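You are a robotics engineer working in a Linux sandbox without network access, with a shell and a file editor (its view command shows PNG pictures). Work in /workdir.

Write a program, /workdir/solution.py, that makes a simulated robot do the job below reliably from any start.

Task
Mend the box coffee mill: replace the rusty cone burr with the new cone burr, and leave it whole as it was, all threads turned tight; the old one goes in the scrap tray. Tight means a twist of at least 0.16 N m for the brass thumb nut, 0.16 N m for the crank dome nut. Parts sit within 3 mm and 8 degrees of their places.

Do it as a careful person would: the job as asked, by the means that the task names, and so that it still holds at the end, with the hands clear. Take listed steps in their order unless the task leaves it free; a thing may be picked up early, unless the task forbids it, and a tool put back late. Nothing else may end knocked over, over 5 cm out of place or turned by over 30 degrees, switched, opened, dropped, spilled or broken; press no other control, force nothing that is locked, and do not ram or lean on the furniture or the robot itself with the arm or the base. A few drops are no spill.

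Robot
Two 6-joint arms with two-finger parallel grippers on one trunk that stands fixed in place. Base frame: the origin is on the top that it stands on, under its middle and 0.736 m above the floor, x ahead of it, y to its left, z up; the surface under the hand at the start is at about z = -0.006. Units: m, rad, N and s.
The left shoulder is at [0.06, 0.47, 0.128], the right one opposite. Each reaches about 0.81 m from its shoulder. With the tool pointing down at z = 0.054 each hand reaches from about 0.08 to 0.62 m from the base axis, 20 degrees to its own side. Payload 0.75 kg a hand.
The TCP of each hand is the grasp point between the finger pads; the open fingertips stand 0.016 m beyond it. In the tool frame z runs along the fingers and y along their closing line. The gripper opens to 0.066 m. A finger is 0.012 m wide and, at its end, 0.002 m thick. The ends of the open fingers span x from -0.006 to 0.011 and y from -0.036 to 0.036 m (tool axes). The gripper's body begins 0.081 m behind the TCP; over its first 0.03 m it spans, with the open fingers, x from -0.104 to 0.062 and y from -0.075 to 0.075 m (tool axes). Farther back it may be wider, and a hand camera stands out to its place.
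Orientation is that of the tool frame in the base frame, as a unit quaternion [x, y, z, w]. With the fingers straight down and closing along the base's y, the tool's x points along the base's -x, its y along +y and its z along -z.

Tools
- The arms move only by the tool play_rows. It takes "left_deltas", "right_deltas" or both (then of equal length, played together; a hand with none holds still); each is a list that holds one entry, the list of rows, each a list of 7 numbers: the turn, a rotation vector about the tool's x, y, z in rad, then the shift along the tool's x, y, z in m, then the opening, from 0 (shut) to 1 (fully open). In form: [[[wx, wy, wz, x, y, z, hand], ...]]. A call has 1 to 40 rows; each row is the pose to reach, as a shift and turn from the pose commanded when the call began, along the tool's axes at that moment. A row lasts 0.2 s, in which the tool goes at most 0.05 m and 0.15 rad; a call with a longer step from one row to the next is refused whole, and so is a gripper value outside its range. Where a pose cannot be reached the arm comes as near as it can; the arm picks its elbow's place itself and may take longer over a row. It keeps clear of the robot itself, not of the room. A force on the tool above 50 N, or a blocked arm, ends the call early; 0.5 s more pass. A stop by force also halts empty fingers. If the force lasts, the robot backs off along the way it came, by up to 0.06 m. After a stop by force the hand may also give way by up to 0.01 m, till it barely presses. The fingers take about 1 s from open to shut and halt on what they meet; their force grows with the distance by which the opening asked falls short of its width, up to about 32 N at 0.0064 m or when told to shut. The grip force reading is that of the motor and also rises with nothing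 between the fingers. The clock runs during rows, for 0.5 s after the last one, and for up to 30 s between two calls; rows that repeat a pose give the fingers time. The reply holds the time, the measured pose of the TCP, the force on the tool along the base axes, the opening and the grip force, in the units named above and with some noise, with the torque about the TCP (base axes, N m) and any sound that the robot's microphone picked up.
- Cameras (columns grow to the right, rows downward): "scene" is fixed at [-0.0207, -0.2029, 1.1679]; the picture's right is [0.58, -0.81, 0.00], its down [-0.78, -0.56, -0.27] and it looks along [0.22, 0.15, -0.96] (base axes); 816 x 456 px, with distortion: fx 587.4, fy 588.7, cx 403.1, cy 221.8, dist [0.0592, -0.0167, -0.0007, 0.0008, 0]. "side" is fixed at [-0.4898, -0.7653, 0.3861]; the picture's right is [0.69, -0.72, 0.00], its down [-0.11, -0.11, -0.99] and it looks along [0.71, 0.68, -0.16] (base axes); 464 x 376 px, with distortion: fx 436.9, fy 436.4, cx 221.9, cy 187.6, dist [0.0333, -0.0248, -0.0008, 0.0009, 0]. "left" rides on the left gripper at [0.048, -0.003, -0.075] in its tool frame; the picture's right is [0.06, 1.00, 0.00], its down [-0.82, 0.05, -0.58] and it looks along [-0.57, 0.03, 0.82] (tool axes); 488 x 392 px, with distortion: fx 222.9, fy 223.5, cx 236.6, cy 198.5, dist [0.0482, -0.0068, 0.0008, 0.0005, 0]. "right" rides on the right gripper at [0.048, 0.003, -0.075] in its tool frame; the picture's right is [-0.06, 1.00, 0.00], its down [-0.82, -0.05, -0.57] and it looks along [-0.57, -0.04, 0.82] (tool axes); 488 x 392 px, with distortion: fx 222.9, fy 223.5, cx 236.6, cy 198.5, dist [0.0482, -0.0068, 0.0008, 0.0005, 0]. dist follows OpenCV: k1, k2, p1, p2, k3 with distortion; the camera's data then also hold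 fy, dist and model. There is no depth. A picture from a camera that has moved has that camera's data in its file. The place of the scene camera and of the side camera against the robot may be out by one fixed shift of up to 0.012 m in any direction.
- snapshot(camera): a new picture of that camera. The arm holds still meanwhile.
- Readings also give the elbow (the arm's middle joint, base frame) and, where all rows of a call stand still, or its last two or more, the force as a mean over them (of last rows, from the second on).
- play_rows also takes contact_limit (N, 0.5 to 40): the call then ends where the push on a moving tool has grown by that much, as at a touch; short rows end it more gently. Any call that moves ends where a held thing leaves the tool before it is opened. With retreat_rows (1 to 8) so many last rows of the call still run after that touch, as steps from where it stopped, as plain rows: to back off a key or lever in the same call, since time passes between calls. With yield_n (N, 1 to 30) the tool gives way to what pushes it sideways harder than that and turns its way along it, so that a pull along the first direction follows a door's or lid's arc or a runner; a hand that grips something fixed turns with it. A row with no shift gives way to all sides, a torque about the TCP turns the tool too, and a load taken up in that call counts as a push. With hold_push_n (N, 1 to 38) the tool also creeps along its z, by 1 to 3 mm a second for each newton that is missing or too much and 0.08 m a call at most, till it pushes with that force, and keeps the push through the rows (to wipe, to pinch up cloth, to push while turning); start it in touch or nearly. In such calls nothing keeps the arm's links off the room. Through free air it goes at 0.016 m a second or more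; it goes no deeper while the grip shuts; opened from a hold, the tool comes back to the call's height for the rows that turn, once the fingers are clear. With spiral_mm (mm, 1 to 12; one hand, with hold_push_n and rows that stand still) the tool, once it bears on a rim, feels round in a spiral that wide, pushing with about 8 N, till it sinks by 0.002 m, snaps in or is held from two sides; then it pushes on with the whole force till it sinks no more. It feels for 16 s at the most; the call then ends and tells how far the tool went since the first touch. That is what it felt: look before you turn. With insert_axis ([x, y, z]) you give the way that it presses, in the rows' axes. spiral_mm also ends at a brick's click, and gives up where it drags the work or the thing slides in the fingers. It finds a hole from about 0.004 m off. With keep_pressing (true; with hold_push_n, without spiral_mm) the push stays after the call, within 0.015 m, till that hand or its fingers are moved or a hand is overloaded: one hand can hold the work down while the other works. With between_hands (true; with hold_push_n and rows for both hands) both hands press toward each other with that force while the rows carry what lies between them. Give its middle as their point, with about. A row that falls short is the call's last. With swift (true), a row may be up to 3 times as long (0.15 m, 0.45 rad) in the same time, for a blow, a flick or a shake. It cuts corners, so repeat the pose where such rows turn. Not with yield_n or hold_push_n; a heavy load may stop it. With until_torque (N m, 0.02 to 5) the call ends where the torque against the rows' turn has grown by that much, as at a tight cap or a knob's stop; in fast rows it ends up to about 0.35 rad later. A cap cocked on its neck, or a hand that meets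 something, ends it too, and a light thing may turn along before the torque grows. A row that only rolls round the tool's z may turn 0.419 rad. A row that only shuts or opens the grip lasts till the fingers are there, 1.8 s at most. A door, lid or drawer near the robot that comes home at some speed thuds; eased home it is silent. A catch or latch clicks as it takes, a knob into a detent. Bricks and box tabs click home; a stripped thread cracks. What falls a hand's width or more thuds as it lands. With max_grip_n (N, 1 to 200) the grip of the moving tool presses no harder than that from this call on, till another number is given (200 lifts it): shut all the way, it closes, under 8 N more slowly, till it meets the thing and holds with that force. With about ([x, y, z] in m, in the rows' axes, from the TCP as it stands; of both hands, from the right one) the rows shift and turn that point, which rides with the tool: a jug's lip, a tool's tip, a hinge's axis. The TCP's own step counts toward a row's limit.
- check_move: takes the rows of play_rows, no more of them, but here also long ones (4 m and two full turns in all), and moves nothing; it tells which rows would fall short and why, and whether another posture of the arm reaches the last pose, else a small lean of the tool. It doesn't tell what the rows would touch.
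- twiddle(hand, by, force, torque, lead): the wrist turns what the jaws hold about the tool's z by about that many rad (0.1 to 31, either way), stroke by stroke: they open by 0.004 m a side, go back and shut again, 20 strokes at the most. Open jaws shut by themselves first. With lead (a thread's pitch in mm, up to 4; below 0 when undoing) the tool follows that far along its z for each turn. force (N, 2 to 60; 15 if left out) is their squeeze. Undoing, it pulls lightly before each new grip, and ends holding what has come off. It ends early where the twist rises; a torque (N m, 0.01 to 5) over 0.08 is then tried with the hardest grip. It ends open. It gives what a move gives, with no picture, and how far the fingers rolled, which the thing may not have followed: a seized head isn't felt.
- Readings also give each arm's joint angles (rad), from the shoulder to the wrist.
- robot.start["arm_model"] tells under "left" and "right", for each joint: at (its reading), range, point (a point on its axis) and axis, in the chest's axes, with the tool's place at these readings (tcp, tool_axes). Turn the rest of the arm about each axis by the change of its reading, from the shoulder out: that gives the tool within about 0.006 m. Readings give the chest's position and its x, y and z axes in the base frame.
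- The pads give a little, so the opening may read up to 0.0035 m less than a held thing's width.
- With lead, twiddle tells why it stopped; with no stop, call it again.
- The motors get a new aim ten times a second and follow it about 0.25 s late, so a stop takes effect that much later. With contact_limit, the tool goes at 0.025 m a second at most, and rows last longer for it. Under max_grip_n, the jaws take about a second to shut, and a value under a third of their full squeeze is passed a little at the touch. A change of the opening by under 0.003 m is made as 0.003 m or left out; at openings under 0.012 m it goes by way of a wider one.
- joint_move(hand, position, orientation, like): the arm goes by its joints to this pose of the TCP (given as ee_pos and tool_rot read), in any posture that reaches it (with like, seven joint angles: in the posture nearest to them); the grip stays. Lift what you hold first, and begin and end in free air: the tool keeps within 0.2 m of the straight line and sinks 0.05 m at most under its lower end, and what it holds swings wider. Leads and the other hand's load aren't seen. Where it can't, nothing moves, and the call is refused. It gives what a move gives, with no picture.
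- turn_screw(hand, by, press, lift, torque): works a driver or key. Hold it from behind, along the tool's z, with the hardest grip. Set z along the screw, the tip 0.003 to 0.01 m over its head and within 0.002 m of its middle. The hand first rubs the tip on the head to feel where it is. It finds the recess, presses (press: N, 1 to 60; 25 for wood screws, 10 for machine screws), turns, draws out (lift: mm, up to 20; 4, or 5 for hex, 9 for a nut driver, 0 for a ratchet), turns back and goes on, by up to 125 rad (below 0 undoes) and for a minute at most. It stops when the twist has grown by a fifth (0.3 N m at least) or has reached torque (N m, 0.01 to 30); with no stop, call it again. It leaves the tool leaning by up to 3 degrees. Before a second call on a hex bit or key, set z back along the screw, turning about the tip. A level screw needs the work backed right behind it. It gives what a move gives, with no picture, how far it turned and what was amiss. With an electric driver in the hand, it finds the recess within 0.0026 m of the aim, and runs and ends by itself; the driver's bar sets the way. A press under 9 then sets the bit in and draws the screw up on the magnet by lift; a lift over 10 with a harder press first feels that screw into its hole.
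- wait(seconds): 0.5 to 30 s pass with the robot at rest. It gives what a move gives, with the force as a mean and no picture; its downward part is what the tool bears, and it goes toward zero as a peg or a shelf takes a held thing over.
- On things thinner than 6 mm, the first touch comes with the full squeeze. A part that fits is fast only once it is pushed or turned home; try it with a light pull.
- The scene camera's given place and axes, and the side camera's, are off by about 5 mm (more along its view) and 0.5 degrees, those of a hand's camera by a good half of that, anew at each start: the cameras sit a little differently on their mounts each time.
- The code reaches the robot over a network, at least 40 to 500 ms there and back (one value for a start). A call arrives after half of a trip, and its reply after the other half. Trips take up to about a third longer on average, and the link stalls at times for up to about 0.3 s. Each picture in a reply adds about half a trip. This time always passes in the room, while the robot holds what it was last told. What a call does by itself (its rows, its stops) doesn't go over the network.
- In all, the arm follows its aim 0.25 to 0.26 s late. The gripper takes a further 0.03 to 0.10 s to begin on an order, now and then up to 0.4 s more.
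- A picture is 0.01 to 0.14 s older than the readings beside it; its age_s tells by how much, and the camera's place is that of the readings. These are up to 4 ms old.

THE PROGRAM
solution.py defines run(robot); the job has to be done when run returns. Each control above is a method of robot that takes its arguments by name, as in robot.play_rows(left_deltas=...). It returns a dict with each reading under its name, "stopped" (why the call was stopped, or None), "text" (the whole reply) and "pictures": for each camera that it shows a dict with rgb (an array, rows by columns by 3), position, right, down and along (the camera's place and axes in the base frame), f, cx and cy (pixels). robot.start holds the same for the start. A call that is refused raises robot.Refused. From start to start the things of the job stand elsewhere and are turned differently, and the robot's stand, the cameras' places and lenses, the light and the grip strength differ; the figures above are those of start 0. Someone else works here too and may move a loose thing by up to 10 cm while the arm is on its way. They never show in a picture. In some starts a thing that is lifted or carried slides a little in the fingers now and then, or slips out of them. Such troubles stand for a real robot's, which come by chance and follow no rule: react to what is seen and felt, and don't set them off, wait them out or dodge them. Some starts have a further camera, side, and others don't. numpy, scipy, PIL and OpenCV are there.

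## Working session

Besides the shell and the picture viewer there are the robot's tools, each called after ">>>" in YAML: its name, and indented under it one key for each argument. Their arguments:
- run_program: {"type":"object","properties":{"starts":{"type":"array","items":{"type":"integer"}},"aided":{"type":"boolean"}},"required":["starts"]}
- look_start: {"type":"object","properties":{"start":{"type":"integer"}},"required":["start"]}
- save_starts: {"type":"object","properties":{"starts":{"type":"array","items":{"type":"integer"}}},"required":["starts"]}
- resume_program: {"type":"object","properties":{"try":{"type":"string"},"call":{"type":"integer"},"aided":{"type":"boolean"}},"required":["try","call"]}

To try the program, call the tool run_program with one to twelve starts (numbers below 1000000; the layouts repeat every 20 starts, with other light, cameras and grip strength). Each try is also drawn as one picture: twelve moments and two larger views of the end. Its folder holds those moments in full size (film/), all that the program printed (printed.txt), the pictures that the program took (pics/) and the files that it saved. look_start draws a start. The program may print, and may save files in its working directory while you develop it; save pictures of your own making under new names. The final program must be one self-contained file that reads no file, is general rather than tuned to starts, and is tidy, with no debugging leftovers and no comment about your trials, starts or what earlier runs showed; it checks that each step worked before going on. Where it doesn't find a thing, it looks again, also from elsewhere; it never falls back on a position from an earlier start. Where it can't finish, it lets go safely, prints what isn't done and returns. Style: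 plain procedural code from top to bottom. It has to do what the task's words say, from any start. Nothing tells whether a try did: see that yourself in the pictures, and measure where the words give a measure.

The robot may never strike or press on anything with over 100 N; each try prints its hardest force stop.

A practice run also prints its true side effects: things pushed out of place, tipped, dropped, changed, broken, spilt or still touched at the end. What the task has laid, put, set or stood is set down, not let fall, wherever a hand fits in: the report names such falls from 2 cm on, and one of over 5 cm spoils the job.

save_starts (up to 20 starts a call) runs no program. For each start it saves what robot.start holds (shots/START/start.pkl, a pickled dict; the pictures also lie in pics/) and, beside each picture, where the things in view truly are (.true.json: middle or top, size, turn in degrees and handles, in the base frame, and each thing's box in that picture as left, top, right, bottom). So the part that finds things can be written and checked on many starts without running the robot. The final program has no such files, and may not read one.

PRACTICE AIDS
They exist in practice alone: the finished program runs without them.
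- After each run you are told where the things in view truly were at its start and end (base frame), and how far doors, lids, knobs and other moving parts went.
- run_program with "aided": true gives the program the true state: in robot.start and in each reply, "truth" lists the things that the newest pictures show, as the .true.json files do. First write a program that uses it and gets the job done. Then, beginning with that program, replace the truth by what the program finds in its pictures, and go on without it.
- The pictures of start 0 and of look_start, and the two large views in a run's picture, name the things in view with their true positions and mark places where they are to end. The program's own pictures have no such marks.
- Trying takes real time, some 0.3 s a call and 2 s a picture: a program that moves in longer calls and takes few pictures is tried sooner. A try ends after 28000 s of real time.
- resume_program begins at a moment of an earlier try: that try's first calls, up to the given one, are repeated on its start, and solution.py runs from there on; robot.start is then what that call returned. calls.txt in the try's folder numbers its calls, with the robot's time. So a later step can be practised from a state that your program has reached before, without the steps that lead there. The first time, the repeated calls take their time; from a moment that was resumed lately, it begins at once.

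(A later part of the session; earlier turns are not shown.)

```bash
cd /workdir && cat src/20_model.py src/40_state.py src/50_move.py
```

```text
# ---------------------------------------------------------------- shapes
# In millimetres, for a mill 150 mm wide; the true size is measured. A part's
# frame lies on its bore at its lowest point.

ROOM, WOOD, RED, BRASS, IRON, STEEL, BEECH, RUST, BLUE, MIRROR = range(10)

# Mean and spread of (red - green, green - blue, log brightness) for each stuff.
TONES = np.array([
    [[-.03, -.03, 5.9], [.06, .06, .6]],
    [[.10, .02, 5.2], [.06, .05, .6]],
    [[.36, -.01, 5.1], [.14, .05, .6]],
    [[.09, .25, 5.7], [.07, .10, .6]],
    [[.00, -.02, 4.9], [.04, .04, .6]],
    [[-.01, -.03, 5.7], [.06, .06, .7]],
    [[.09, .08, 6.0], [.05, .05, .5]],
    [[.17, .06, 5.1], [.08, .06, .6]],
    [[-.12, -.16, 5.3], [.06, .07, .6]],
    [[.03, .02, 5.5], [.15, .15, 1.]]])


def lathe(stuff, profile, at=(0, 0)):
    """An upright solid of revolution from (radius, height) pairs."""
    profile = np.array(profile, float)
    radius, heights = profile[:, 0].max(), profile[:, 1]
    return dict(stuff=stuff, profile=profile, frame=pose((*at, 0)),
                low=np.array([-radius, -radius, heights.min() - 0.01]),
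                high=np.array([radius, radius, heights.max() + 0.01]))


def block(stuff, low, high, rounding=0.0):
    return dict(stuff=stuff, frame=np.eye(4), rounding=rounding,
                low=np.array(low, float), high=np.array(high, float))


def tray_shape(x, y):
    """An open tray, from half its length and half its width."""
    walls = [((-x, -y), (3.4 - x, y)), ((x - 3.4, -y), (x, y)), ((-x, -y), (x, 3.4 - y)), ((-x, y - 3.4), (x, y))]
    return [block(BLUE, (1 - x, 1 - y, 0), (x - 1, y - 1, 3.5))] + [block(BLUE, (*a, 0), (*b, 27.5)) for a, b in walls]


STUD = 75 / 2 ** 0.5
CONE = [(0, 0), (15.4, 0), (15, 7), (11, 20), (11, 30), (10.4, 31), (0, 31)]
THUMB_NUT = [lathe(MIRROR, [(3.3, 0), (8, 0), (8, 4.7), (12.55, 4.7), (12.55, 13)]),
             lathe(BRASS, [(12.55, 13), (11.6, 14), (3.3, 14), (3.3, 0)])]
SHAPES = {
    "mill": [block(WOOD, (-75, -75, 78), (75, 75, 92), 5),
             block(WOOD, (-75, -75, 0), (75, 75, 14), 5),
             block(WOOD, (-62, -62, 10), (62, 62, 82), 1),
             lathe(IRON, [(33.2, 92), (33.2, 96), (0, 96)]),
             block(STEEL, (-6, -6, 96), (6, 6, 165)),
             block(STEEL, (-4, -4, 165), (4, 4, 176)),
             lathe(STEEL, [(2.9, 176), (2.9, 188.2), (0, 188.2)]),
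             lathe(STEEL, [(2.9, 92), (2.9, 133.7), (0, 133.7)], (STUD, -STUD)),
             lathe(STEEL, [(2.9, 92), (2.9, 133.7), (0, 133.7)], (-STUD, STUD))],
    "rusty burr": [lathe(RUST, CONE)],
    "new burr": [lathe(MIRROR, CONE)],
    "ring burr": [lathe(STEEL, [(17, 0), (26, 0), (25.6, 22), (11.8, 22), (17, 0.1)])],
    "hopper": [lathe(RED, [(16, 26), (24.2, 26), (24.2, 31.7), (20.8, 31.7), (33.8, 47.5), (39, 65.7),
                           (35.8, 65.7), (31, 47.5), (16.4, 31)]),
               block(RED, (22, -8, 26), (75, 8, 29.5)),
               block(RED, (-75, -8, 26), (-22, 8, 29.5)),
               lathe(RED, [(0, 0.4), (9.4, 0.4), (9.4, 30), (0, 30)], (75, 0)),
               lathe(RED, [(0, 0.4), (9.4, 0.4), (9.4, 30), (0, 30)], (-75, 0))],
    "near thumb nut": THUMB_NUT,
    "far thumb nut": THUMB_NUT,
    "crank": [lathe(IRON, [(0, 0), (11, 0), (11, 12), (0, 12)]),
              block(IRON, (8, -6, 0), (97, 6, 7.5)),
              lathe(BEECH, [(5.5, 7.5), (12.4, 27.7), (10, 35), (5, 39), (0, 39)], (90, 0))],
    "dome nut": [lathe(MIRROR, [(0, 0), (8.3, 0), (8.3, 3.5), (12.65, 3.5), (12.65, 12), (0, 18.5)])],
    "tray": tray_shape(54, 42),
}

# Where each part belongs, in the mill's frame (the drawer faces its -x).
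SEATS = {
    "rusty burr": upright((0, 0, 0.096)),
    "new burr": upright((0, 0, 0.096)),
    "ring burr": upright((0, 0, 0.096)),
    "hopper": upright((0, 0, 0.092), -45 * DEG),
    "near thumb nut": upright((-STUD * MM, STUD * MM, 0.122)),
    "far thumb nut": upright((STUD * MM, -STUD * MM, 0.122)),
    "crank": upright((0, 0, 0.166), np.pi),
    "dome nut": upright((0, 0, 0.178)),
}

NUTS = ("dome nut", "near thumb nut", "far thumb nut")
ROUND = (*NUTS, "rusty burr", "new burr", "ring burr")  # their turn does not show, so none is looked for

# How a part may lie after a fall: its tilt about x in degrees, and the height of its frame.
TUMBLED = {
    "rusty burr": [(102, 16)],
    "new burr": [(102, 16)],
    "ring burr": [(90, 26), (180, 22)],
    "hopper": [(60, 8)],
    "near thumb nut": [(90, 12.3), (180, 14)],
    "far thumb nut": [(90, 12.3), (180, 14)],
    "crank": [(76, 10.7), (-76, 10.7)],
    "dome nut": [(90, 12.3), (170, 18.5)],
}

# A finger's outline as its camera sees it (tool axes; y from the pad), from
# the outer knuckle over the tip to the root of the pad.
FINGER = np.array([(24, 70, -42), (23, 27, -40), (19, 25, -37), (8.42, 1.38, 16), (8.2, 0.1, 16),
                   (-1.3, -0.1, 16), (-21.63, 5.59, -40), (-32.5, 8.6, -70)]) * MM

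# Balls that cover the fingers, the rail, the cameras and the wrist: centre in
# tool axes, radius, and the side whose finger carries the ball.
HAND_BALLS = np.array([(3, 2, 10, 5, 1), (3, -2, 10, 5, -1), (1, 7, -14, 10, 1), (1, -7, -14, 10, -1),
                       (0, 15, -42, 20, 1), (0, -15, -42, 20, -1), (0, 48, -100, 34, 0), (0, -48, -100, 34, 0),
                       (-76, 0, -108, 34, 0), (45, 0, -90, 22, 0), (0, 0, -150, 42, 0)]) * (MM, MM, MM, MM, 1)


# ---------------------------------------------------------------- the arms' geometry

STRAIGHTEST_ELBOW = 0.5
JOINT_MARGINS = [(0.1, 0.05, 0.25, 0.1, 0.05, 0.1), (-0.1, -0.05, -0.1, -0.1, -0.02, -0.1)]


def make_arm(start, hand):
    model, chest = start["arm_model"][hand], np.round(start["chest position"], 3)
    used = [i for i, axis in enumerate(model["axis"]) if np.linalg.norm(axis) > 0.5]
    arm = SimpleNamespace(used=used, opening=1.0, strain=np.zeros(6), holds=None)
    arm.zero, arm.range = np.array(model["at"])[used], np.array(model["range"])[used]
    arm.points, arm.axes = np.array(model["point"])[used] + chest, np.array(model["axis"])[used]
    arm.axes /= np.linalg.norm(arm.axes, axis=1)[:, None]
    arm.home = from_axes(model["tool_axes"], model["tcp"] + chest)
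    arm.q, arm.width = arm.zero.copy(), start[hand + "_gripper_width"]
    arm.wrist = apply(inv(arm.home), arm.points[4])
    stretched = forward(arm, np.array([0, 0, STRAIGHTEST_ELBOW, 0, 0, 0]))[2]
    arm.span = np.linalg.norm(stretched[4] - stretched[1])
    return arm


def forward(arm, q):
    """The tool's pose, its Jacobian (tool axes) and the joints' places."""
    T, axes, points = np.eye(4), [], []
    for axis, point, angle in zip(arm.axes, arm.points, q - arm.zero):
        axes.append(T[:3, :3] @ axis)
        points.append(apply(T, point))
        joint = pose(turn=axis * angle)
        joint[:3, 3] = point - joint[:3, :3] @ point
        T = T @ joint
    T, axes, points = T @ arm.home, np.array(axes), np.array(points)
    return T, np.c_[axes @ T[:3, :3], np.cross(axes, T[:3, 3] - points) @ T[:3, :3]].T, points


def inverse(arm, T, q):
    """Joint angles near q for a tool pose, and whether the arm can take them."""
    for _ in range(20):
        now, slopes, _ = forward(arm, q)
        miss = twist(inv(now) @ T)
        if np.abs(miss).max() < 1e-5:
            break
        step = np.linalg.solve(slopes.T @ slopes + 1e-6 * np.eye(6), slopes.T @ miss)
        q = q + step * min(1, 0.5 / np.abs(step).max())
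    low, high = arm.range.T + JOINT_MARGINS
    return q, np.abs(miss).max() < 1e-4 and ((low < q) & (q < high)).all()


def camera_pose(pic):
    return from_axes([pic["right"], pic["down"], pic["along"]], pic["position"])


# ---------------------------------------------------------------- what is known, and how well

def make_world(robot):
    """Every frame has a parent, a pose in that parent and six rows of the covariance."""
    w = SimpleNamespace(robot=robot, parent={}, local={}, seated=set(SEATS) - {"new burr"},
                        shapes=dict(SHAPES), scale=1.0, tried=[], views=[], last_seen={})
    w.arms = {hand: make_arm(robot.start, hand) for hand in HANDS}
    w.errors = {hand + kind: np.zeros(6) for hand in HANDS for kind in (" joints", " slack")}
    names = ["scale", "table", "scene camera", "left camera", "right camera", *SHAPES, *w.errors]
    w.rows = {name: slice(6 * i, 6 * i + 6) for i, name in enumerate(names)}
    w.cov = np.zeros((6 * len(names),) * 2)
    loosen(w, "scale", [0.04, 0, 0, 0, 0, 0])
    attach(w, "table", None, pose((0, 0, -0.004)), doubt(0, 0, 0, 5))
    for part in w.seated:
        w.parent[part], w.local[part] = "mill", SEATS[part]
    attach(w, "scene camera", None, camera_pose(robot.start["pictures"]["scene"]), doubt(0.5, 0.5, 7, 10))
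    for hand, arm in w.arms.items():
        loosen(w, hand + " joints", np.array([1.5, 0.7, 0.7, 3, 2, 3]) * DEG)
        seen_from = camera_pose(robot.start["pictures"][hand])
        arm.mount = inv(arm.home) @ seen_from
        attach(w, hand + " camera", hand, seen_from, doubt(0.3, 0.3, 3, 3))
    return w


def imagined(w):
    """A copy to try a guess on."""
    return SimpleNamespace(**dict(vars(w), parent=dict(w.parent), local=dict(w.local), seated=set(w.seated),
                                  errors=dict(w.errors), cov=w.cov.copy()))


def doubt(tilt, yaw, across, height):
    """Standard deviations of a pose, from degrees and millimetres."""
    return np.array([tilt * DEG, tilt * DEG, yaw * DEG, across * MM, across * MM, height * MM])


def loosen(w, name, sigmas):
    """Adds doubt along a frame's own axes or, for a thing on the table, along the table's."""
    axes = np.kron(np.eye(2), w.local[name][:3, :3]) if w.parent.get(name) == "table" else np.eye(6)
    axes[:, 2] *= name not in ROUND
    w.cov[w.rows[name], w.rows[name]] += axes.T @ np.diag(np.square(sigmas)) @ axes


def forget(w, name):
    w.cov[w.rows[name], :] = w.cov[:, w.rows[name]] = 0


def attach(w, name, parent, T, sigmas):
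    """From now on the frame rides with the parent; T is its pose in the base frame."""
    local = inv(where(w, parent)) @ T
    if parent == "mill":
        local[:3, 3] /= w.scale
    w.parent[name], w.local[name] = parent, local
    w.seated.discard(name)
    forget(w, name)
    loosen(w, name, sigmas)


def true_joints(w, hand):
    return w.arms[hand].q + w.errors[hand + " joints"] + w.errors[hand + " slack"]


def sized(w, T):
    return pose(T[:3, 3] * (w.scale - 1)) @ T


def where(w, name):
    """The best guess of a frame's true pose in the base frame."""
    if name is None:
        return np.eye(4)
    if name in HANDS:
        return forward(w.arms[name], true_joints(w, name))[0]
    parent = w.parent[name]
    return where(w, parent) @ (sized(w, w.local[name]) if parent == "mill" else w.local[name])


def seat_of(w, part):
    return where(w, "mill") @ sized(w, SEATS[part])


def located(w):
    """The things whose places are known."""
    return [name for name in SHAPES if w.parent.get(name) in (*HANDS, *w.parent)]


def sensitivity(w, name, camera):
    """How the pose of a frame, seen from a camera, changes with each row of the state."""
    slopes, back = np.zeros((6, len(w.cov))), inv(where(w, name))
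    for frame, sign in ((name, 1), (camera, -1)):
        while frame is not None:
            carry = sign * adjoint(back @ where(w, frame))
            if frame in HANDS:
                carry = carry @ forward(w.arms[frame], true_joints(w, frame))[1]
                slopes[:, w.rows[frame + " joints"]] += carry
                slopes[:, w.rows[frame + " slack"]] += carry
                break
            slopes[:, w.rows[frame]] += carry
            frame = w.parent[frame]
    if name not in HANDS:
        origin = where(w, "mill" if w.parent[name] == "mill" else name)[:3, 3]
        slopes[3:, w.rows["scale"].start] = back[:3, :3] @ (where(w, camera)[:3, 3] - origin)
    return slopes


def learn(w, slopes, spread, step, info):
    """The Kalman update for one fitted pose."""
    gain = w.cov @ slopes.T
    change = gain @ np.linalg.solve(spread, step)
    w.cov -= gain @ info @ np.linalg.inv(np.eye(6) + spread @ info) @ gain.T
    w.cov = (w.cov + w.cov.T) / 2
    w.scale *= 1 + change[w.rows["scale"].start]
    for name in w.local:
        w.local[name] = w.local[name] @ untwist(change[w.rows[name]])
    for name in w.errors:
        w.errors[name] = w.errors[name] + change[w.rows[name]]


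# ---------------------------------------------------------------- looking

def finger_outlines(w, hand):
    return [(FINGER + (0, w.arms[hand].width / 2, 0)) * (1, side, 1) for side in (-1, 1)]


def hand_balls(tool, opening):
    """Balls (centre, radius) that stand for the gripper."""
    centres = HAND_BALLS[:, :3] + np.outer(HAND_BALLS[:, 4], (0, opening / 2, 0))
    return np.c_[apply(tool, centres), HAND_BALLS[:, 3]]


def prepare(w, camera, pic):
    pic = dict(pic, camera=camera + " camera", hidden=np.zeros(pic["rgb"].shape[:2], np.uint8))
    pic["soft"] = cv2.GaussianBlur(pic["rgb"].astype(np.float32), (0, 0), 0.7)
    pic["spacing"] = 3.0 if camera in HANDS else 1.5  # pixels between the points of an outline
    pic["faint"] = 4  # the step in colour that counts as half an edge
    if camera in HANDS:
        arm = w.arms[camera]
        arm.q = inverse(arm, camera_pose(pic) @ inv(arm.mount), arm.q)[0]
        for outline in finger_outlines(w, camera):
            uv = project(pic, apply(inv(w.local[pic["camera"]]), outline))
            uv = np.vstack([uv, (uv[-1, 0], 2000), (uv[0, 0], 2000)])
            cv2.fillPoly(pic["hidden"], [np.round(uv).astype(np.int32)], 1)
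        pic["hidden"] = cv2.dilate(pic["hidden"], np.ones((7, 7), np.uint8))
    else:
        for hand, arm in w.arms.items():
            tool, _, joints = forward(arm, true_joints(w, hand))
            balls = np.vstack([np.c_[np.linspace(a, b, 9), [0.06] * 9] for a, b in zip(joints, joints[1:])]
                              + [hand_balls(tool, arm.width) + (0, 0, 0, 0.012)])
            centres = apply(inv(where(w, pic["camera"])), balls[:, :3])
            for (u, v), radius in zip(project(pic, centres), pic["f"] * balls[:, 3] / centres[:, 2]):
                cv2.circle(pic["hidden"], (int(u), int(v)), int(radius), 1, -1)
    return pic


def snapshot(w, camera):
    return prepare(w, camera, w.robot.snapshot(camera=camera)["pictures"][camera])


def match(w, pic, name):
    """Fits one body (the mill with all that is seated on it) without believing it yet."""
    to_camera = inv(where(w, pic["camera"]))
    group = [name] + (sorted(w.seated) if name == "mill" else [])
    members = [(w.shapes[part], inv(where(w, name)) @ where(w, part)) for part in group]
    others = [solid for part in located(w) if part not in group
              for solid in placed(w.shapes[part], to_camera @ where(w, part), w.scale)]

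    def edges_at(T):
        return visible_edges(pic, [s for shape, at in members for s in placed(shape, T @ at, w.scale)], others)

    slopes = sensitivity(w, name, pic["camera"])
    spread = slopes @ w.cov @ slopes.T + np.diag(doubt(0.15, 0.1, 0.15, 0.25) ** 2)
    step, info, share = fit(pic, edges_at, to_camera @ where(w, name), spread)
    return SimpleNamespace(update=(slopes, spread, step, info), share=share)


def track(w, pic, name, creep, jump, least=0.22):
    """Measures a body that has most likely stayed within creep, but may have jumped."""
    fits = []
    for sigmas in (creep, jump):
        guess = imagined(w)
        loosen(guess, name, sigmas)
        fits.append(match(guess, pic, name))
    jumped = fits[1].share > max(fits[0].share + 0.08, 0.28)
    found = fits[int(jumped)]
    if found.share >= least:
        loosen(w, name, jump if jumped else creep)
        learn(w, *found.update)
    _tracked(w, pic, name, fits, jumped, found.share >= least)  #DEV
    return found.share >= least


def calibrate_camera(w, hand):
    """Finds how the hand's camera sits from the outlines of its fingers."""
    pic = snapshot(w, hand)
    pic["hidden"][:] = 0
    rows = []
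    for side, outline in zip((1, -1), finger_outlines(w, hand)):
        for i in (2, 4, 5):
            rows.append(along_line(outline[i], outline[i + 1], 1.2 * MM)[1:-1] * (1, 1, 1, side, side, side))
    rows = np.vstack(rows)

    def edges_at(T):
        points = apply(T, rows[:, :3])
        return dict(points=points, normals=normals_in_picture(points, rows[:, 3:] @ T[:3, :3].T),
                    sides=np.repeat([[IRON], [ROOM]], len(rows), 1), weight=np.ones(len(rows)))

    slopes = sensitivity(w, hand, pic["camera"])
    spread = slopes @ w.cov @ slopes.T + np.diag(doubt(0.1, 0.1, 0.15, 0.15) ** 2)
    step, info, share = fit(pic, edges_at, inv(w.local[pic["camera"]]), spread)
    if share > 0.4:
        learn(w, slopes, spread, step, info)
    return share > 0.4


# ---------------------------------------------------------------- moving

JOINT_SLACK = np.array([0.06, 0.06, 0.08, 0.15, 0.2, 0.15]) * DEG
BEARING = 1.6  # the shoulder's lead, in dead bands, with which the hand sinks 3 mm or bears down with 2 N
ASLANT = 27 * DEG  # fingers that lean more than this lean a lot
REST = {"left": pointing_down((0.24, 0.44, 0.32), 0), "right": pointing_down((0.24, -0.44, 0.32), 0)}


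def take_readings(w, reply):
    for hand, arm in w.arms.items():
        T = pose(reply[hand + "_ee_pos"], Rotation.from_quat(reply[hand + "_tool_rot"]).as_rotvec())
        q = inverse(arm, T, np.array(reply[hand + "_joint angles"])[arm.used])[0]
        kept = np.exp(-np.abs(q - arm.q).max() / 0.3)
        rows = w.rows[hand + " slack"]
        w.errors[hand + " slack"] *= kept
        w.cov[rows, :] *= kept
        w.cov[:, rows] *= kept
        loosen(w, hand + " slack", JOINT_SLACK * np.sqrt(1 - kept ** 2))
        arm.q, arm.width = q, reply[hand + "_gripper_width"]


def dead_band(arm, q):
    """How far each joint's command has to lead before it overcomes the friction."""
    reach = np.hypot(*(forward(arm, q)[0][:2, 3] - arm.points[0, :2]))
    return np.array([2.5, 26 * reach, 6.5, 3, 3.5, 2.5]) * 1e-3


def commanded(arm, q, strain):
    """The pose to command for the joints to rest at q; strain is each joint's lead, in dead bands."""
    return forward(arm, q + dead_band(arm, q) * (strain - (0, 1, 1.4, 0, 0, 0)))[0]


def felt_strain(arm, force):
    """The shoulder's and the elbow's strain, from the force that their motors' torque shows at the wrist."""
    T, slopes, _ = forward(arm, arm.q)
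    force = T[:3, :3].T @ force
    torque = -slopes.T @ np.r_[np.cross(arm.wrist, force), force]
    return (0.007 * torque / dead_band(arm, arm.q))[1:3] + (0.35, 0.1)


def send(w, hand, rows, **options):
    """Plays rows; tells whether a stop that was asked for ended them."""
    arm = w.arms[hand]
    aim = forward(arm, arm.q)[0] @ untwist(rows[-1][:6])
    reply = w.robot.play_rows(**{hand + "_deltas": [np.array(rows).tolist()]}, **options)
    take_readings(w, reply)
    arm.twist = -where(w, hand)[:3, 2] @ reply[hand + "_ft_torque"]
    felt = felt_strain(arm, reply[hand + "_ft_force"])
    margin = np.array([1, 2]) * (0 if reply["stopped"] or "hold_push_n" in options else 0.6 if arm.holds else 0.25)
    arm.strain[1:3] = np.clip(arm.strain[1:3], felt - margin, felt + margin)
    miss = twist(inv(aim) @ forward(arm, arm.q)[0])
    if "out of reach" in reply["text"] and np.linalg.norm(miss * (0.1, 0.1, 0.1, 1, 1, 1)) > 0.02:
        raise Trouble(f"the {hand} arm cannot get there")
    if arm.holds and arm.width < 0.4 * GRIPS[arm.holds].width:
        part, arm.holds = arm.holds, None
        attach(w, part, "table", where(w, part), np.zeros(6))
        raise Trouble(f"the {part} has slipped out of the fingers")
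    if reply["stopped"] and not {"until_torque", "spiral_mm"} & set(options):
        raise Trouble(reply["stopped"])
    return bool(reply["stopped"])


def play(w, hand, joints, bearing=False):
    """Takes the arm through true joint angles, allowing for its errors and friction."""
    arm, before, strain = w.arms[hand], true_joints(w, hand), np.zeros(6)
    error, aims = before - arm.q, [commanded(arm, arm.q, arm.strain)]
    for q in joints:
        strain, before = np.clip(strain + (q - before) / 0.004, -1, 1), q
        if bearing:
            strain[1] = BEARING
        aims += between(aims[-1], commanded(arm, q - error, strain), 0.048, 0.14)
    for first in range(0, len(aims) - 1, 40):
        arm.strain = strain.copy()
        send(w, hand, [[*twist(inv(aims[first]) @ T), arm.opening] for T in aims[first + 1:first + 41]])
    if bearing:
        sunk = (arm.q + error - before) / dead_band(arm, arm.q)
        arm.strain[1] = max(arm.strain[1] - sunk[1], 1)


def between(a, b, step=0.028, turn=0.1):
    """Poses along the straight way from a to b, without a."""
    spin, shift = twist(inv(a) @ b)[:3], b[:3, 3] - a[:3, 3]
    count = int(max(np.linalg.norm(shift) / step, np.linalg.norm(spin) / turn)) + 1
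    return [pose(shift * i / count) @ a @ pose(turn=spin * i / count) for i in range(1, count + 1)]


def posture(arm, T, q=None):
    """Joint angles for a pose, and how far the fingers had to lean outward to get there."""
    out = T[:2, 3] - arm.points[0, :2]
    bearing = np.arctan2(out[1], out[0])
    if q is None:
        sense = arm.axes[0, 2]
        q = np.array([sense * bearing, 0.2, 1.3, 0, 1.6, sense * wrap(bearing - heading_of(T))])
    tips = pose(apply(T, (0, 0, TIP)))
    for lean in np.array([0, 1, 2, 3, 4, 6, 8, 11, 14, 18, 22, 28, 35, 45]) * DEG:
        leant = tips @ pose(turn=lean * np.array([np.sin(bearing), -np.cos(bearing), 0])) @ inv(tips) @ T
        if np.linalg.norm(apply(leant, arm.wrist) - arm.points[1]) < arm.span:
            break
    q, possible = inverse(arm, leant, q)
    return q, lean if possible else np.inf


def joints_along(arm, q, poses):
    joints = [q]
    for T in poses:
        joints.append(posture(arm, T, joints[-1])[0])
    return joints[1:]


def move(w, hand, T, step=0.028):
    play(w, hand, joints_along(w.arms[hand], true_joints(w, hand), between(where(w, hand), T, step)))


def drawn_back(T, distance):
    """A tool pose drawn back upward or, if the fingers lean a lot, along them."""
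    return raised(T, distance) if lean_of(T) < ASLANT else T @ pose((0, 0, -distance))


def way_up(arm, q, T, height):
    """Joint angles from a pose straight up to a height; fingers that lean a lot are straightened on the way."""
    top = raised(tipped(T, max(tilt_of(T), np.pi - ASLANT)), max(height - T[2, 3], 0))
    return [q] + joints_along(arm, q, between(T, top))


def travel(w, hand, T):
    """Rises above the mill, swings over with the arm drawn in, and comes down to T."""
    other = HANDS[hand == "left"]
    if T is not REST[hand] and np.linalg.norm(where(w, other)[:2, 3] - REST[other][:2, 3]) > 0.08:
        travel(w, other, REST[other])
    arm, now = w.arms[hand], where(w, hand)
    hang = max(-end[2, :3] @ w.local[arm.holds][:3, 3] for end in (now, T)) if arm.holds else TIP
    height = (0.205 if w.parent.get("crank", "mill") == "mill" else 0.19) * w.scale + 0.015 + hang
    up, down = way_up(arm, true_joints(w, hand), now, height), way_up(arm, posture(arm, T)[0], T, height)
    change = down[-1] - up[-1]
    distance = np.linalg.norm(T[:2, 3] - now[:2, 3])
    share = np.linspace(0, 1, int(max(distance / 0.02, abs(change[5]) / 0.08)) + 2)[1:-1, None]
    across = up[-1] + change * (1 - np.cos(np.pi * share)) / 2
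    drawn_in = (posture(arm, REST[hand])[0] - across) * (0, 1, 1, 1, 1, 0)
    play(w, hand, up[1:] + list(across + min(distance, 0.4) * np.sin(np.pi * share) * drawn_in) + down[::-1])


def nudge(w, hand, T, point, level=1.5 * MM, bearing=False):
    """Brings a point (tool axes) to where it would be with the tool at T, if possible by the wrist alone."""
    q = true_joints(w, hand)
    now, slopes, _ = forward(w.arms[hand], q)
    carry = adjoint(pose(-apply(now, point)) @ now)
    slopes, miss = carry @ slopes, np.r_[(carry @ twist(inv(now) @ T))[:3], apply(T, point) - apply(now, point)]
    joints, aims = ([3, 4, 5], [2, 3, 4]) if abs(miss[5]) < level else ([1, 3, 4, 5], [2, 3, 4, 5])
    step = np.zeros(6)
    step[joints] = np.linalg.solve(slopes[np.ix_(aims, joints)], miss[aims])
    if bearing:
        play(w, hand, q + np.linspace(np.zeros(6), step, int(abs(step[5]) / 0.035) + 2), bearing=True)
    elif np.hypot(*(miss - slopes @ step)[:2]) > 1.2 * DEG or np.abs(step[:5]).max() > 0.05:
        play(w, hand, [posture(w.arms[hand], T, q)[0]])
    else:
        play(w, hand, [q + step])


def ease(w, hand):
    """Takes the strain off the joints."""
    if abs(w.arms[hand].strain[1]) > 0.7:
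        play(w, hand, [true_joints(w, hand)])


def press(w, hand):
    """Leads the shoulder and the elbow so that the hand presses straight down with a few newtons, and stays so."""
    arm = w.arms[hand]
    aim = commanded(arm, arm.q, arm.strain)
    arm.strain = np.r_[0, felt_strain(arm, (0, 0, 4.5)), 0, 0, 0]
    send(w, hand, [[*twist(inv(aim) @ commanded(arm, arm.q, arm.strain)), arm.opening]])


def in_place(w, hand, steps, **options):
    """Rolls the wrist and works the fingers, by (angle, opening) pairs, while the rest of the arm
    stands still. A positive angle is clockwise seen from above."""
    if w.arms[hand].opening > 0:
        ease(w, hand)
    w.arms[hand].opening = steps[-1][1] / FULL_OPENING
    return send(w, hand, [[0, 0, angle, 0, 0, 0, width / FULL_OPENING] for angle, width in steps], **options)


def grip(w, hand, width):
    in_place(w, hand, [(0, width)] * 2)
    return w.arms[hand].width
```

```bash
cd /workdir && cat src/60_find.py src/70_plan.py src/90_run.py
```

```text
# ---------------------------------------------------------------- finding things on the table

CELL = 2 * MM
GRID = np.stack(np.meshgrid(np.arange(-0.16, 0.68, CELL), np.arange(-0.7, 0.8, CELL), indexing="ij"), -1)

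# The round patch that gives a thing away from above: stuff, radius, place (mm), and the turns to try (degrees).
PATCHES = {
    "mill": (WOOD, 80, (0, 0, 70), range(0, 360, 15)),
    "tray": (BLUE, 48, (0, 0, 15), range(0, 180, 20)),
    "rusty burr": (RUST, 15, (0, 0, 18), [0]),
    "new burr": (MIRROR, 15, (0, 0, 14), [0]),
    "ring burr": (MIRROR, 26, (0, 0, 11), [0]),
    "hopper": (RED, 39, (0, 0, 47), range(0, 180, 15)),
    "near thumb nut": (BRASS, 13, (0, 0, 10), [0]),
    "far thumb nut": (BRASS, 13, (0, 0, 10), [0]),
    "crank": (BEECH, 13, (90, 0, 28), range(0, 360, 15)),
    "dome nut": (MIRROR, 13, (0, 0, 9), [0]),
}


def cell_of(points):
    index = np.round((np.asarray(points)[..., :2] - GRID[0, 0]) / CELL).astype(int)
    return tuple(np.moveaxis(np.clip(index, 0, np.array(GRID.shape[:2]) - 1), -1, 0))


def blurred(cells, radius):
    return cv2.GaussianBlur(cells.astype(np.float32), (0, 0), radius / CELL)


def distance_to(cells):
    return cv2.distanceTransform((~cells).astype(np.uint8), cv2.DIST_L2, 5) * CELL


def from_above(w, pic, height):
    """The tones of a picture laid out on a level above the table, and the cells that it shows."""
    level = np.full(GRID.shape[:2], where(w, "table")[2, 3] + height)
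    points = apply(inv(where(w, pic["camera"])), np.dstack([GRID, level]))
    uv = project(pic, points).astype(np.float32)
    hidden = cv2.remap(pic["hidden"], uv, None, cv2.INTER_NEAREST, borderValue=1)
    colour = cv2.remap(pic["soft"], uv, None, cv2.INTER_LINEAR, borderMode=cv2.BORDER_REPLICATE)
    return tones(colour), (hidden == 0) & (points[..., 2] > 0.03)


def bare_table(w, pic):
    """The cells where a picture shows nothing but the table (smooth regions of its tone), and that tone."""
    tone, shown = from_above(w, pic, 0)
    steepness = np.linalg.norm(np.gradient(blurred(tone * (3, 3, 1), 2.5 * MM), axis=(0, 1)), axis=(0, 3))
    eye = where(w, pic["camera"])[:2, 3] if w.parent[pic["camera"]] else (0.15, 0)
    near = shown & (np.linalg.norm(GRID - eye, axis=2) < 0.3)
    smooth = shown & (steepness < 0.01 + 2 * np.percentile(steepness[near], 30))
    usual = np.median(tone[near & smooth & (likeness(tone, ROOM) > 0.5)], axis=0)
    count, labels, stats, _ = cv2.connectedComponentsWithStats((distance_to(~smooth) > 5 * MM).astype(np.uint8))
    regions = [i for i in range(1, count) if stats[i, cv2.CC_STAT_AREA] > 2000
               and (np.abs(np.median(tone[labels == i], axis=0) - usual) < (0.025, 0.025, 0.45)).all()]
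    return distance_to(np.isin(labels, regions)) < 7 * MM, usual


def bulky(bare):
    """The cells under large things, which are taken to be tall too."""
    return distance_to(distance_to(bare) > 0.062) < 0.064


def stuff_toward(w, pic, cells, height):
    """Which known stuff a camera sees toward some cells of a level above the table."""
    to_camera = inv(where(w, pic["camera"]))
    known = [solid for name in located(w) for solid in placed(w.shapes[name], to_camera @ where(w, name), w.scale)]
    rays = apply(to_camera @ where(w, "table"), np.c_[GRID[cells], np.full(cells.sum(), height)])
    stuff = np.full(cells.shape, ROOM)
    stuff[cells] = cast(known, rays[:, :2] / rays[:, 2:])[1]
    return stuff


def level_under(w, name, spots):
    """How far above the table a thing would rest: a part may have fallen on the mill's top."""
    if name not in SEATS:
        return np.zeros(spots.shape[:-1])
    mill = where(w, "mill")
    return 0.092 * w.scale * (np.abs((spots - mill[:2, 3]) @ mill[:2, :2]).max(-1) < 0.075 * w.scale)


def patch_merit(w, pic, name, level):
    """How much each cell of the table or of the mill's top looks like a lone patch of a thing's stuff and size."""
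    stuff, radius, place, _ = PATCHES[name]
    height = level + place[2] * MM * (stuff != MIRROR)
    tone, shown = from_above(w, pic, height)
    bare, usual = bare_table(w, pic)
    if name in SEATS:
        known = stuff_toward(w, pic, level_under(w, name, GRID) > 0 if level else shown & ~bare, height)
        shown &= distance_to(~np.isin(known, (ROOM, WOOD if level else BLUE))) > 4 * MM
    if level:
        bare = ~shown | (likeness(tone, WOOD) > 0.5)

    def around(cells, distance):
        shifts = np.round(distance * MM / CELL * np.exp(1j * np.arange(0, 360, 15) * DEG))
        return np.mean([np.roll(cells, (int(s.real), int(s.imag)), (0, 1)) for s in shifts], axis=0)

    if stuff == MIRROR:
        tinge = tone - usual * (0.6, 0.6, 1)
        grey = (np.abs(tinge) < (0.06, 0.08, 1.1 if name == "ring burr" else 0.6)).all(2)
        creamy = blurred(tinge @ (1, 1, 0.15), 5 * MM) > 0.055
        merit = blurred(grey & ~creamy & shown & ~bare, 0.7 * radius * MM) ** 2
        lone = np.where(bare, 1, 0.6 * ~shown)
        return merit * np.maximum(around(lone, radius + 16), 0.8 * around(lone, radius + 28))
    suits = np.maximum(likeness(tone, stuff), likeness(tone, RED) * (name == "mill"))
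    merit = blurred(suits * shown * ~bare, 0.6 * radius * MM)
    return merit * (1 - 0.8 * around(merit, 1.9 * radius)) * (blurred(bare, 0.08) > 0.1)


def likely_places(w, pic, name, region):
    """Where a picture may show a thing, with the merits of these places, the best first."""
    levels = level_under(w, name, GRID)
    merit = sum(patch_merit(w, pic, name, level) * region * (levels == level) for level in np.unique(levels))
    places, least = [], max(0.15, 0.5 * merit.max())
    while len(places) < 4 and merit.max() > least:
        best = np.unravel_index(merit.argmax(), merit.shape)
        places.append((merit[best], GRID[best]))
        merit[np.linalg.norm(GRID - GRID[best], axis=2) < 2 * PATCHES[name][1] * MM] = 0
    return places


def ways_to_rest(name):
    return [(tilt * DEG, height * MM) for tilt, height in [(0, 0), *TUMBLED.get(name, [])]]


def nearest_rest(name, T):
    return min(ways_to_rest(name), key=lambda rest: abs(rest[0] - tilt_of(T)))


def stand(w, name, T, sigmas):
    """Notes that a thing rests under the pose T, and as like it as may be."""
    tilt, height = nearest_rest(name, T)
    height = where(w, "table")[2, 3] + level_under(w, name, T[:2, 3]) + height * w.scale
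    attach(w, name, "table", raised(tipped(T, tilt), height - T[2, 3]), sigmas)


def poses_at(name, spot):
    """The poses to try for a thing whose patch is at a spot."""
    _, _, place, turns = PATCHES[name]
    return [upright((*spot[:2], 0), turn * DEG) @ pose(turn=(tilt, 0, 0)) @ pose(-np.array(place) * MM)
            for tilt, _ in ways_to_rest(name) for turn in (range(0, 360, 15) if abs(np.sin(tilt)) > 0.1 else turns)]


def sighting(w, pic, name, T):
    """The share of its outline that a thing shows, and its pose, if it rests at about T."""
    guess = imagined(w)
    stand(guess, name, T, doubt(0, 6, 3 if name in NUTS else 6, 0))
    seen = match(guess, pic, name)
    learn(guess, *seen.update)
    return seen.share, where(guess, name)


def blotchiness(w, pic, name, T, spot):
    """How much the tones round a spot vary within each face of a round part at T, and within its background."""
    to_camera = inv(where(w, pic["camera"]))
    middle = apply(to_camera, spot)
    steps = np.linspace(-1.5, 1.5, 80) * PATCHES[name][1] * MM
    xy = (middle[:2] + np.stack(np.meshgrid(steps, steps), -1)) / middle[2]
    tone = tones(cv2.remap(pic["soft"], to_pixels(pic, xy).astype(np.float32), None, cv2.INTER_LINEAR)) * (3, 3, 1)
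    xy, tone = xy.reshape(-1, 2), tone.reshape(-1, 3)
    depth, stuff = cast(placed(w.shapes[name], to_camera @ T, w.scale), xy)
    x, y, z = apply(inv(to_camera @ T), np.c_[xy, np.ones(len(xy))] * depth[:, None]).T / (MM * w.scale)
    hits = np.c_[np.hypot(x, y), z]
    detours = [np.linalg.norm(hits - a, axis=1) + np.linalg.norm(hits - b, axis=1) - np.linalg.norm(a - b)
               for solid in w.shapes[name] for a, b in zip(solid["profile"], solid["profile"][1:])]
    faces = (np.argmin(detours, axis=0) + 1) * (stuff != ROOM)
    return 1e-6 + sum(tone[faces == face].var(0).sum() * np.mean(faces == face) for face in np.unique(faces))


def sightings(w, pic, name, places):
    """Poses in which a picture may show a thing, with their merits, the best first."""
    found = []
    for merit, spot in places:
        share, T = max((sighting(w, pic, name, T) for T in poses_at(name, spot)),
                       key=lambda pair: pair[0] * (0.9 if tilt_of(pair[1]) > 0.1 else 1))
        found.append((merit * share, T))
    return sorted(found, key=lambda pair: -pair[0])


# ---------------------------------------------------------------- choosing hands, grips and places

PUT_BACK_UNTURNED = ("ring burr", "hopper", "crank")
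KNOB = np.array([90, 0, 27]) * MM  # of the crank
STROKE = 1.6  # rad that the wrist rolls in one stroke on a nut
MAST = np.array([(0.013 - 0.32 * z, 0, z, 0.04) for z in np.arange(0, 0.6, 0.02)] + [(0, 0, 0.06, 0.055)])
CLUTTER_HEIGHT = 0.08
OVERHANG = 0.08  # how far a sill or a shelf may stand out over the table

# In millimetres: the middle of the grip, the opening on the way there, the width
# that the fingers close on, and how far above its seat the part is clear of the mill.
GRIPS = {part: SimpleNamespace(at=np.array(at) * MM, opening=opening * MM, width=width * MM, clear=clear * MM)
         for part, at, opening, width, clear in [
    ("dome nut", (0, 0, 9), 36, 23.5, 10.2),
    ("crank", (0, 0, 6.5), 34, 21.3, 22.2),
    ("near thumb nut", (0, 0, 9.5), 34, 23.5, 11.7),
    ("far thumb nut", (0, 0, 9.5), 34, 23.5, 11.7),
    ("hopper", (-34.6, 0, 56.4), 20, 4, 96),
    ("ring burr", (0, 0, 13), 66, 50, 92.2),
    ("rusty burr", (0, 0, 25), 40, 21.3, 92.2),
    ("new burr", (0, 0, 25), 40, 21.3, 92.2)]}


def has_fallen_over(w, part):
    return tilt_of(where(w, part)) > 45 * DEG


def ways_to_grip(w, part):
    """Tool poses in the part's frame. What has fallen over is taken aslant, to be turned up on the way."""
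    at, tilt, beyond = GRIPS[part].at, tilt_of(where(w, part)) / DEG, 0
    sides = {"hopper": [(-90, 13), (90, -13)], "crank": [(0, 0), (180, 0)]}.get(part, [(0, 0)])
    leans = [0] if part in (*NUTS, "crank") else [0, 10, -10, 20]
    if has_fallen_over(w, part):
        leans = [tilt - lean for lean in (0, 20, 30, 40)] + [lean - tilt for lean in (0, 20, 30, 40, 50)]
        beyond = 4 * MM
        if part == "crank":
            at, sides = KNOB, [(-90, 0), (90, 0)]
        elif part in NUTS:
            at = at - (0, 0, 1.5 * MM)
    from_pads = pose((-1.5 * MM, 0, 4 * MM - TIP))
    return [upright(at * w.scale, heading * DEG)
            @ pointing_down((beyond * np.sign(ahead), 0, 0), 0, ahead * DEG, aside * DEG) @ from_pads
            for heading, aside in sides for ahead in leans]


def stance(w, part, grasp):
    """The pose, as upright as the grasp allows, in which to put a part down on the table."""
    tilt, height = next(rest for rest in ways_to_rest(part) if lean_of(grasp) - rest[0] < 56 * DEG)
    lean = min(lean_of(grasp) - tilt, 40 * DEG)
    return pose((0, 0, where(w, "table")[2, 3] + height * w.scale), twist(tipped(grasp, np.pi - lean) @ inv(grasp))[:3])


def turns_round(count):
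    return [upright((0, 0, 0), 2 * np.pi * i / count) for i in range(count)]


def symmetries(part):
    return turns_round({"hopper": 2, "crank": 1}.get(part, 24))


def map_table(w, pic):
    """Notes how far each cell is from anything at all, from unknown things, and from tall unknown things."""
    bare, _ = bare_table(w, pic)
    unknown = ~bare & (distance_to(stuff_toward(w, pic, ~bare, 0) != ROOM) > 0.022)
    outline = cv2.convexHull(cv2.findNonZero(bare.astype(np.uint8)))
    beyond = cv2.fillConvexPoly(np.zeros(bare.shape, np.uint8), outline, 1) == 0
    beyond[-1] = True
    w.by_wall = distance_to(beyond & (GRID[..., 0] > 0.25)) < OVERHANG
    tall = bulky(~unknown) | w.by_wall
    w.room = np.minimum(distance_to(~bare), distance_to(beyond) - OVERHANG)
    w.to_unknown, w.to_tall = distance_to(unknown), distance_to(tall) - distance_to(~tall)


def clearance(w, balls, part):
    """How far balls stay from the camera's mast and from all things but one part."""
    centres, cells = balls[..., :3], cell_of(balls)
    gap = (np.linalg.norm(centres[..., None, :] - MAST[:, :3], axis=-1) - MAST[:, 3]).min(-1)
    gap = np.minimum(gap, w.to_tall[cells] + 0.1 * centres[..., 2])
    gap = np.minimum(gap, np.hypot(w.to_unknown[cells], np.maximum(centres[..., 2] - CLUTTER_HEIGHT, 0)))
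    for name in located(w):
        if name != part:
            for solid, _, back in placed(w.shapes[name], where(w, name), w.scale):
                points = apply(back, centres)
                if "profile" in solid:
                    points[..., 0], points[..., 1] = np.hypot(points[..., 0], points[..., 1]), 0
                outside = points - np.clip(points, solid["low"], solid["high"])
                gap = np.minimum(gap, np.linalg.norm(outside, axis=-1) * MM * w.scale)
    return gap - balls[..., 3]


def crowding(w, balls, part):
    return np.exp(1.5 - np.maximum(clearance(w, balls, part), -0.05) / 0.015).sum(-1)


def awkwardness(w, hand, part, at, grasp):
    """The cost of holding a part at a pose, with the lift and the twists that go with that."""
    tools, arm = [at @ grasp], w.arms[hand]
    if lean_of(tools[0]) > 52 * DEG:
        return np.inf
    if at[2, 3] > 0.05:
        tools.append(raised(at, GRIPS[part].clear * w.scale) @ grasp)
        if part in (*NUTS, "new burr"):
            tools += [at @ upright((0, 0, 0), side * STROKE / 2) @ grasp for side in (-1, 1)]
    elif lean_of(tools[0]) > ASLANT:
        tools.append(drawn_back(tools[0], 0.08))
        tools.append(raised(tipped(tools[1], np.pi - ASLANT), 0.16))
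    costs, q = [], None
    for T in tools:
        q, lean = posture(arm, T, q)
        strain = 0.5 * lean / DEG + 6 * max(0.9 - q[2], 0) + 3 * lean_of(T)
        strain += 0.1 * q[5] ** 2 + 100 * max(abs(q[5]) - 2.7, 0) + 3 * max(lean_of(T) / DEG - 41, 0)
        balls = hand_balls(T, GRIPS[part].opening)
        if lean_of(T) > ASLANT or tilt_of(at) > 45 * DEG:
            balls = np.vstack([balls, np.c_[forward(arm, q)[2][3:5], [0.045] * 2]])
            strain += 150 * (clearance(w, balls[6:], part).min() < -3 * MM) + 100 * (q[2] < 0.8)
        costs.append(strain + crowding(w, balls, part))
    return np.mean(costs)


def grasps_needed(at, grasp):
    """A grasp and, for a part that is not upright at that pose, those that can turn it further."""
    T = at @ grasp
    leans = (-40 * DEG, 40 * DEG) if tilt_of(at) > 45 * DEG else ()
    return [grasp] + [inv(at) @ pointing_down(T[:3, 3], heading_of(T), lean) for lean in leans]


def free_spots(w, hand, part, grasp):
    """A few of the roomiest poses on the table for a part that the hand holds."""
    arm, spots = w.arms[hand], GRID[::8, ::8][w.room[::8, ::8] > 0.02]
    out = spots - arm.points[0, :2]
    near = (np.abs(np.linalg.norm(out, axis=1) - 0.36) < 0.14) & (spots[:, 0] > 0.08 - 0.4 * np.abs(spots[:, 1]))
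    spots, out = np.c_[spots[near], np.zeros((near.sum(), 2))], out[near]
    detour = 3 * np.linalg.norm(spots[:, :2] - where(w, "mill")[:2, 3], axis=1)
    detour += ((np.linalg.norm(out, axis=1) - 0.36) / 0.07) ** 2
    length, radius = {"hopper": ((-0.05, 0.05), 0.055), "crank": ((0, 0.09), 0.015),
                      "ring burr": ((0, 0), 0.028)}.get(part, ((0, 0), 0.015))
    best = []
    for turn in turns_round(12) if len(spots) else []:
        at = turn @ stance(w, part, grasp)
        footprint = spots[:, None] + np.c_[apply(at, np.outer(np.linspace(*length, 4), (1, 0, 0))), [radius] * 4]
        room = np.minimum(w.room[cell_of(footprint)] - radius, clearance(w, footprint, part)).min(1)
        balls = np.vstack([hand_balls(at @ needed, GRIPS[part].opening) for needed in grasps_needed(at, grasp)])
        cost = np.exp(3 - room / 0.015) + crowding(w, spots[:, None] + balls, part)
        cost += detour + 0.3 * wrap(np.arctan2(out[:, 1], out[:, 0]) - heading_of(at @ grasp)) ** 2
        best.append((cost.min() + tilt_of(at) / DEG, pose(spots[cost.argmin(), :3]) @ at))
    return sorted(best, key=lambda pair: pair[0])[:3]


def best_goal(w, hand, part, grasp, place):
    """The cheapest pose, with its cost, in which to put a part on the "mill", the "tray" or the "table"."""
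    if place == "table":
        goals = free_spots(w, hand, part, grasp)
    else:
        middle = seat_of(w, part) if place == "mill" else raised(where(w, "tray"), 3.5 * MM)
        goals = [(0, middle @ turn) for turn in turns_round(1 if part in PUT_BACK_UNTURNED else 24)]
    costs = [(extra + sum(awkwardness(w, hand, part, at, needed) for needed in grasps_needed(at, grasp)), at)
             for extra, at in goals]
    return min(costs, key=lambda pair: pair[0], default=(np.inf, None))


def choose_grip(w, part, place):
    """The hand and the grasp that suit both where a part is and where it is to go.
    What has been tried before counts as worse."""
    options = []
    for hand in HANDS:
        for number, way in enumerate(ways_to_grip(w, part)):
            choice = part, place, hand, number
            picks = sorted([(awkwardness(w, hand, part, where(w, part), turn @ way), turn @ way)
                            for turn in symmetries(part)], key=lambda pair: pair[0])
            for here, grasp in picks if place == "mill" and part in PUT_BACK_UNTURNED else picks[:1]:
                cost = (here + best_goal(w, hand, part, grasp, place)[0]) * 1.2 ** w.tried.count(choice)
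                options.append((cost + 2 * sum(old[:3] == choice[:3] for old in w.tried), hand, grasp, choice))
    cost, hand, grasp, choice = min(options, key=lambda option: option[0])
    L("plan", part, place, hand, f"cost {cost:.1f} other {min(o[0] for o in options if o[1] != hand):.1f} heading {heading_of(where(w, part) @ grasp)/DEG:.0f} lean {180-tilt_of(grasp)/DEG:.0f}", posture(w.arms[hand], where(w, part) @ grasp))  #DEV
    if not np.isfinite(cost):
        raise Trouble(f"neither hand can take the {part} to the {place}")
    w.tried.append(choice)
    return hand, grasp


# ---------------------------------------------------------------- when a step has gone wrong

def clear_hands(w):
    """Stands on the table what is still held, and takes both hands away from the work."""
    for hand, arm in w.arms.items():
        if arm.holds:
            if on_pin(w, arm.holds):
                lift_off(w, hand, arm.holds)
            set_down(w, hand, arm.holds, "table")
        if arm.opening == 0:
            grip(w, hand, min(arm.width + 0.014, FULL_OPENING))
        here = where(w, hand)
        if np.hypot(*here[:2, 3]) < 0.12 and here[2, 3] > 0.2:
            move(w, hand, pose(0.25 * (REST[hand] - here)[:3, 3]) @ here)
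    overview(w)


def find_again(w, name):
    """Makes sure where a thing is: a part may still be on its pin, and the mill or the tray has seldom moved far."""
    distance = LOOK_FROM.get(name, 0.14)
    if name in located(w) and name not in SEATS:
        stand(w, name, where(w, name), doubt(0, 3, 8, 0 if name == "mill" else 2))
        if see(w, look_at(w, where(w, name)[:3, 3], distance), name, 0.35):
            return
    elif name in located(w) and on_pin(w, name, 0.1):
        last, turn = where(w, name), turn_of(w, name)
        heights = min(offset(w, name)[2], GRIPS[name].clear), LEDGES.get(name, 6 * MM), 0
        for _ in range(3):
            pic = look_at(w, raised(seat_of(w, name), heights[0] / 2)[:3, 3], distance)
            if see(w, pic, "mill") and see_on_pin(w, pic, name, turn, heights, 0.3):
                return
        attach(w, name, "table", last, np.zeros(6))
    find(w, name)
    if name == "mill":
        w.mill_place = where(w, "mill")


def recover(w, part):
    clear_hands(w)
    if part:
        for name in ["mill"] + ["tray"] * (part == "rusty burr") + [part] * (part not in w.seated):
            find_again(w, name)


def attempt(w, step, part=None):
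    """Tries a step several times, with a new look at things in between; tells whether it worked.
    A nut that has got lost on its way off the mill may lie in the hopper, and is looked for again later."""
    for turn in range(6):
        try:
            if turn or part and part not in located(w):
                recover(w, part)
            if part:
                step(w, part)
            else:
                step(w)
            return True
        except (Trouble, w.robot.Refused) as trouble:
            print("Trouble:", trouble)
            L("TROUBLE", trouble, _tb.format_exc().split("in attempt")[-1].count("File") and [x.split()[-1] for x in _tb.format_exc().splitlines() if "File" in x and not x.endswith((" g", " call"))])  #DEV
            if isinstance(trouble, Lost) and step is put_aside and part in NUTS and "mill" in located(w):
                return True
    return False


def give_up(w):
    """Lowers what is still held until it bears on something, lets go and draws back."""
    for hand, arm in w.arms.items():
        try:
            if arm.holds:
                arm.holds = None
                for _ in range(4):
                    in_place(w, hand, [(0, 0)] * 30, **pushing(w, hand))
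            grip(w, hand, min(arm.width + 0.014, FULL_OPENING))
            travel(w, hand, REST[hand])
        except (Trouble, w.robot.Refused) as trouble:
            print("Trouble:", trouble)


# ---------------------------------------------------------------- the job

def pick_up(w, part, place):
    """Takes a part from the table or off the mill; gives the hand that holds it."""
    on_mill = w.parent[part] == "mill"
    if place != "table" and not on_mill:
        put_aside(w, part)
    overview(w)
    hand, grasp = choose_grip(w, part, place)
    reach_for(w, hand, part, grasp)
    if on_mill and part in NUTS:
        undo_nut(w, hand, part, grasp)
    take_hold(w, hand, part)
    if on_mill:
        lift_off(w, hand, part)
    return hand


def put_aside(w, part):
    """Stands a part on the table; one that has fallen over is turned up a quarter turn at a time."""
    for _ in range(5):
        fallen = has_fallen_over(w, part)
        if where(w, part)[2, 3] < 0.05 and not fallen:
            return
        set_down(w, pick_up(w, part, "table"), part, "table")
        if fallen:
            find(w, part)
    raise Trouble(f"the {part} does not stand up")


def in_tray(w, part):
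    floor = w.shapes["tray"][0]["high"] * w.scale * MM
    return (np.abs(apply(inv(where(w, "tray")), where(w, part)[:3, 3])) < floor + (-0.01, -0.01, 0.02)).all()


def scrap(w, part):
    if not in_tray(w, part):
        set_down(w, pick_up(w, part, "tray"), part, "tray")
    if not in_tray(w, part):
        raise Trouble(f"the {part} is not in the tray")


def is_home(w, part):
    miss = offset(w, part)
    return np.hypot(*miss[:2]) < 2.5 * MM and miss[2] < 3 * MM


def fit_part(w, part):
    if not is_home(w, part):
        hand = pick_up(w, part, "mill")
        put_on = feel_for_pin if part == "crank" else slide_on
        put_on(w, hand, part, bring_over(w, hand, part))
        let_go(w, hand, part, "mill")
    if not is_home(w, part):
        raise Trouble(f"the {part} does not sit in its place")


def screw_on(w, part):
    hand = pick_up(w, part, "mill")
    feel_for_pin(w, hand, part, bring_over(w, hand, part))
    do_up_nut(w, hand, part)


STEPS = [("find the mill, the tray and the new burr", survey, None),
         *[(f"take off the {part}", put_aside, part)
           for part in ("dome nut", "crank", "near thumb nut", "far thumb nut", "hopper", "ring burr")],
         ("put the rusty burr in the scrap tray", scrap, "rusty burr"),
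         *[(f"fit the {part}", screw_on if part in NUTS else fit_part, part)
           for part in ("new burr", "ring burr", "hopper", "near thumb nut", "far thumb nut", "crank", "dome nut")],
         ("take the hands away", clear_hands, None)]


def run(robot):
    w = make_world(robot)
    for number, (_, step, part) in enumerate(STEPS):
        if not attempt(w, step, part):
            give_up(w)
            print("Not done:", "; ".join(words for words, _, _ in STEPS[number:]))
            return
    print("The mill is mended.")
```

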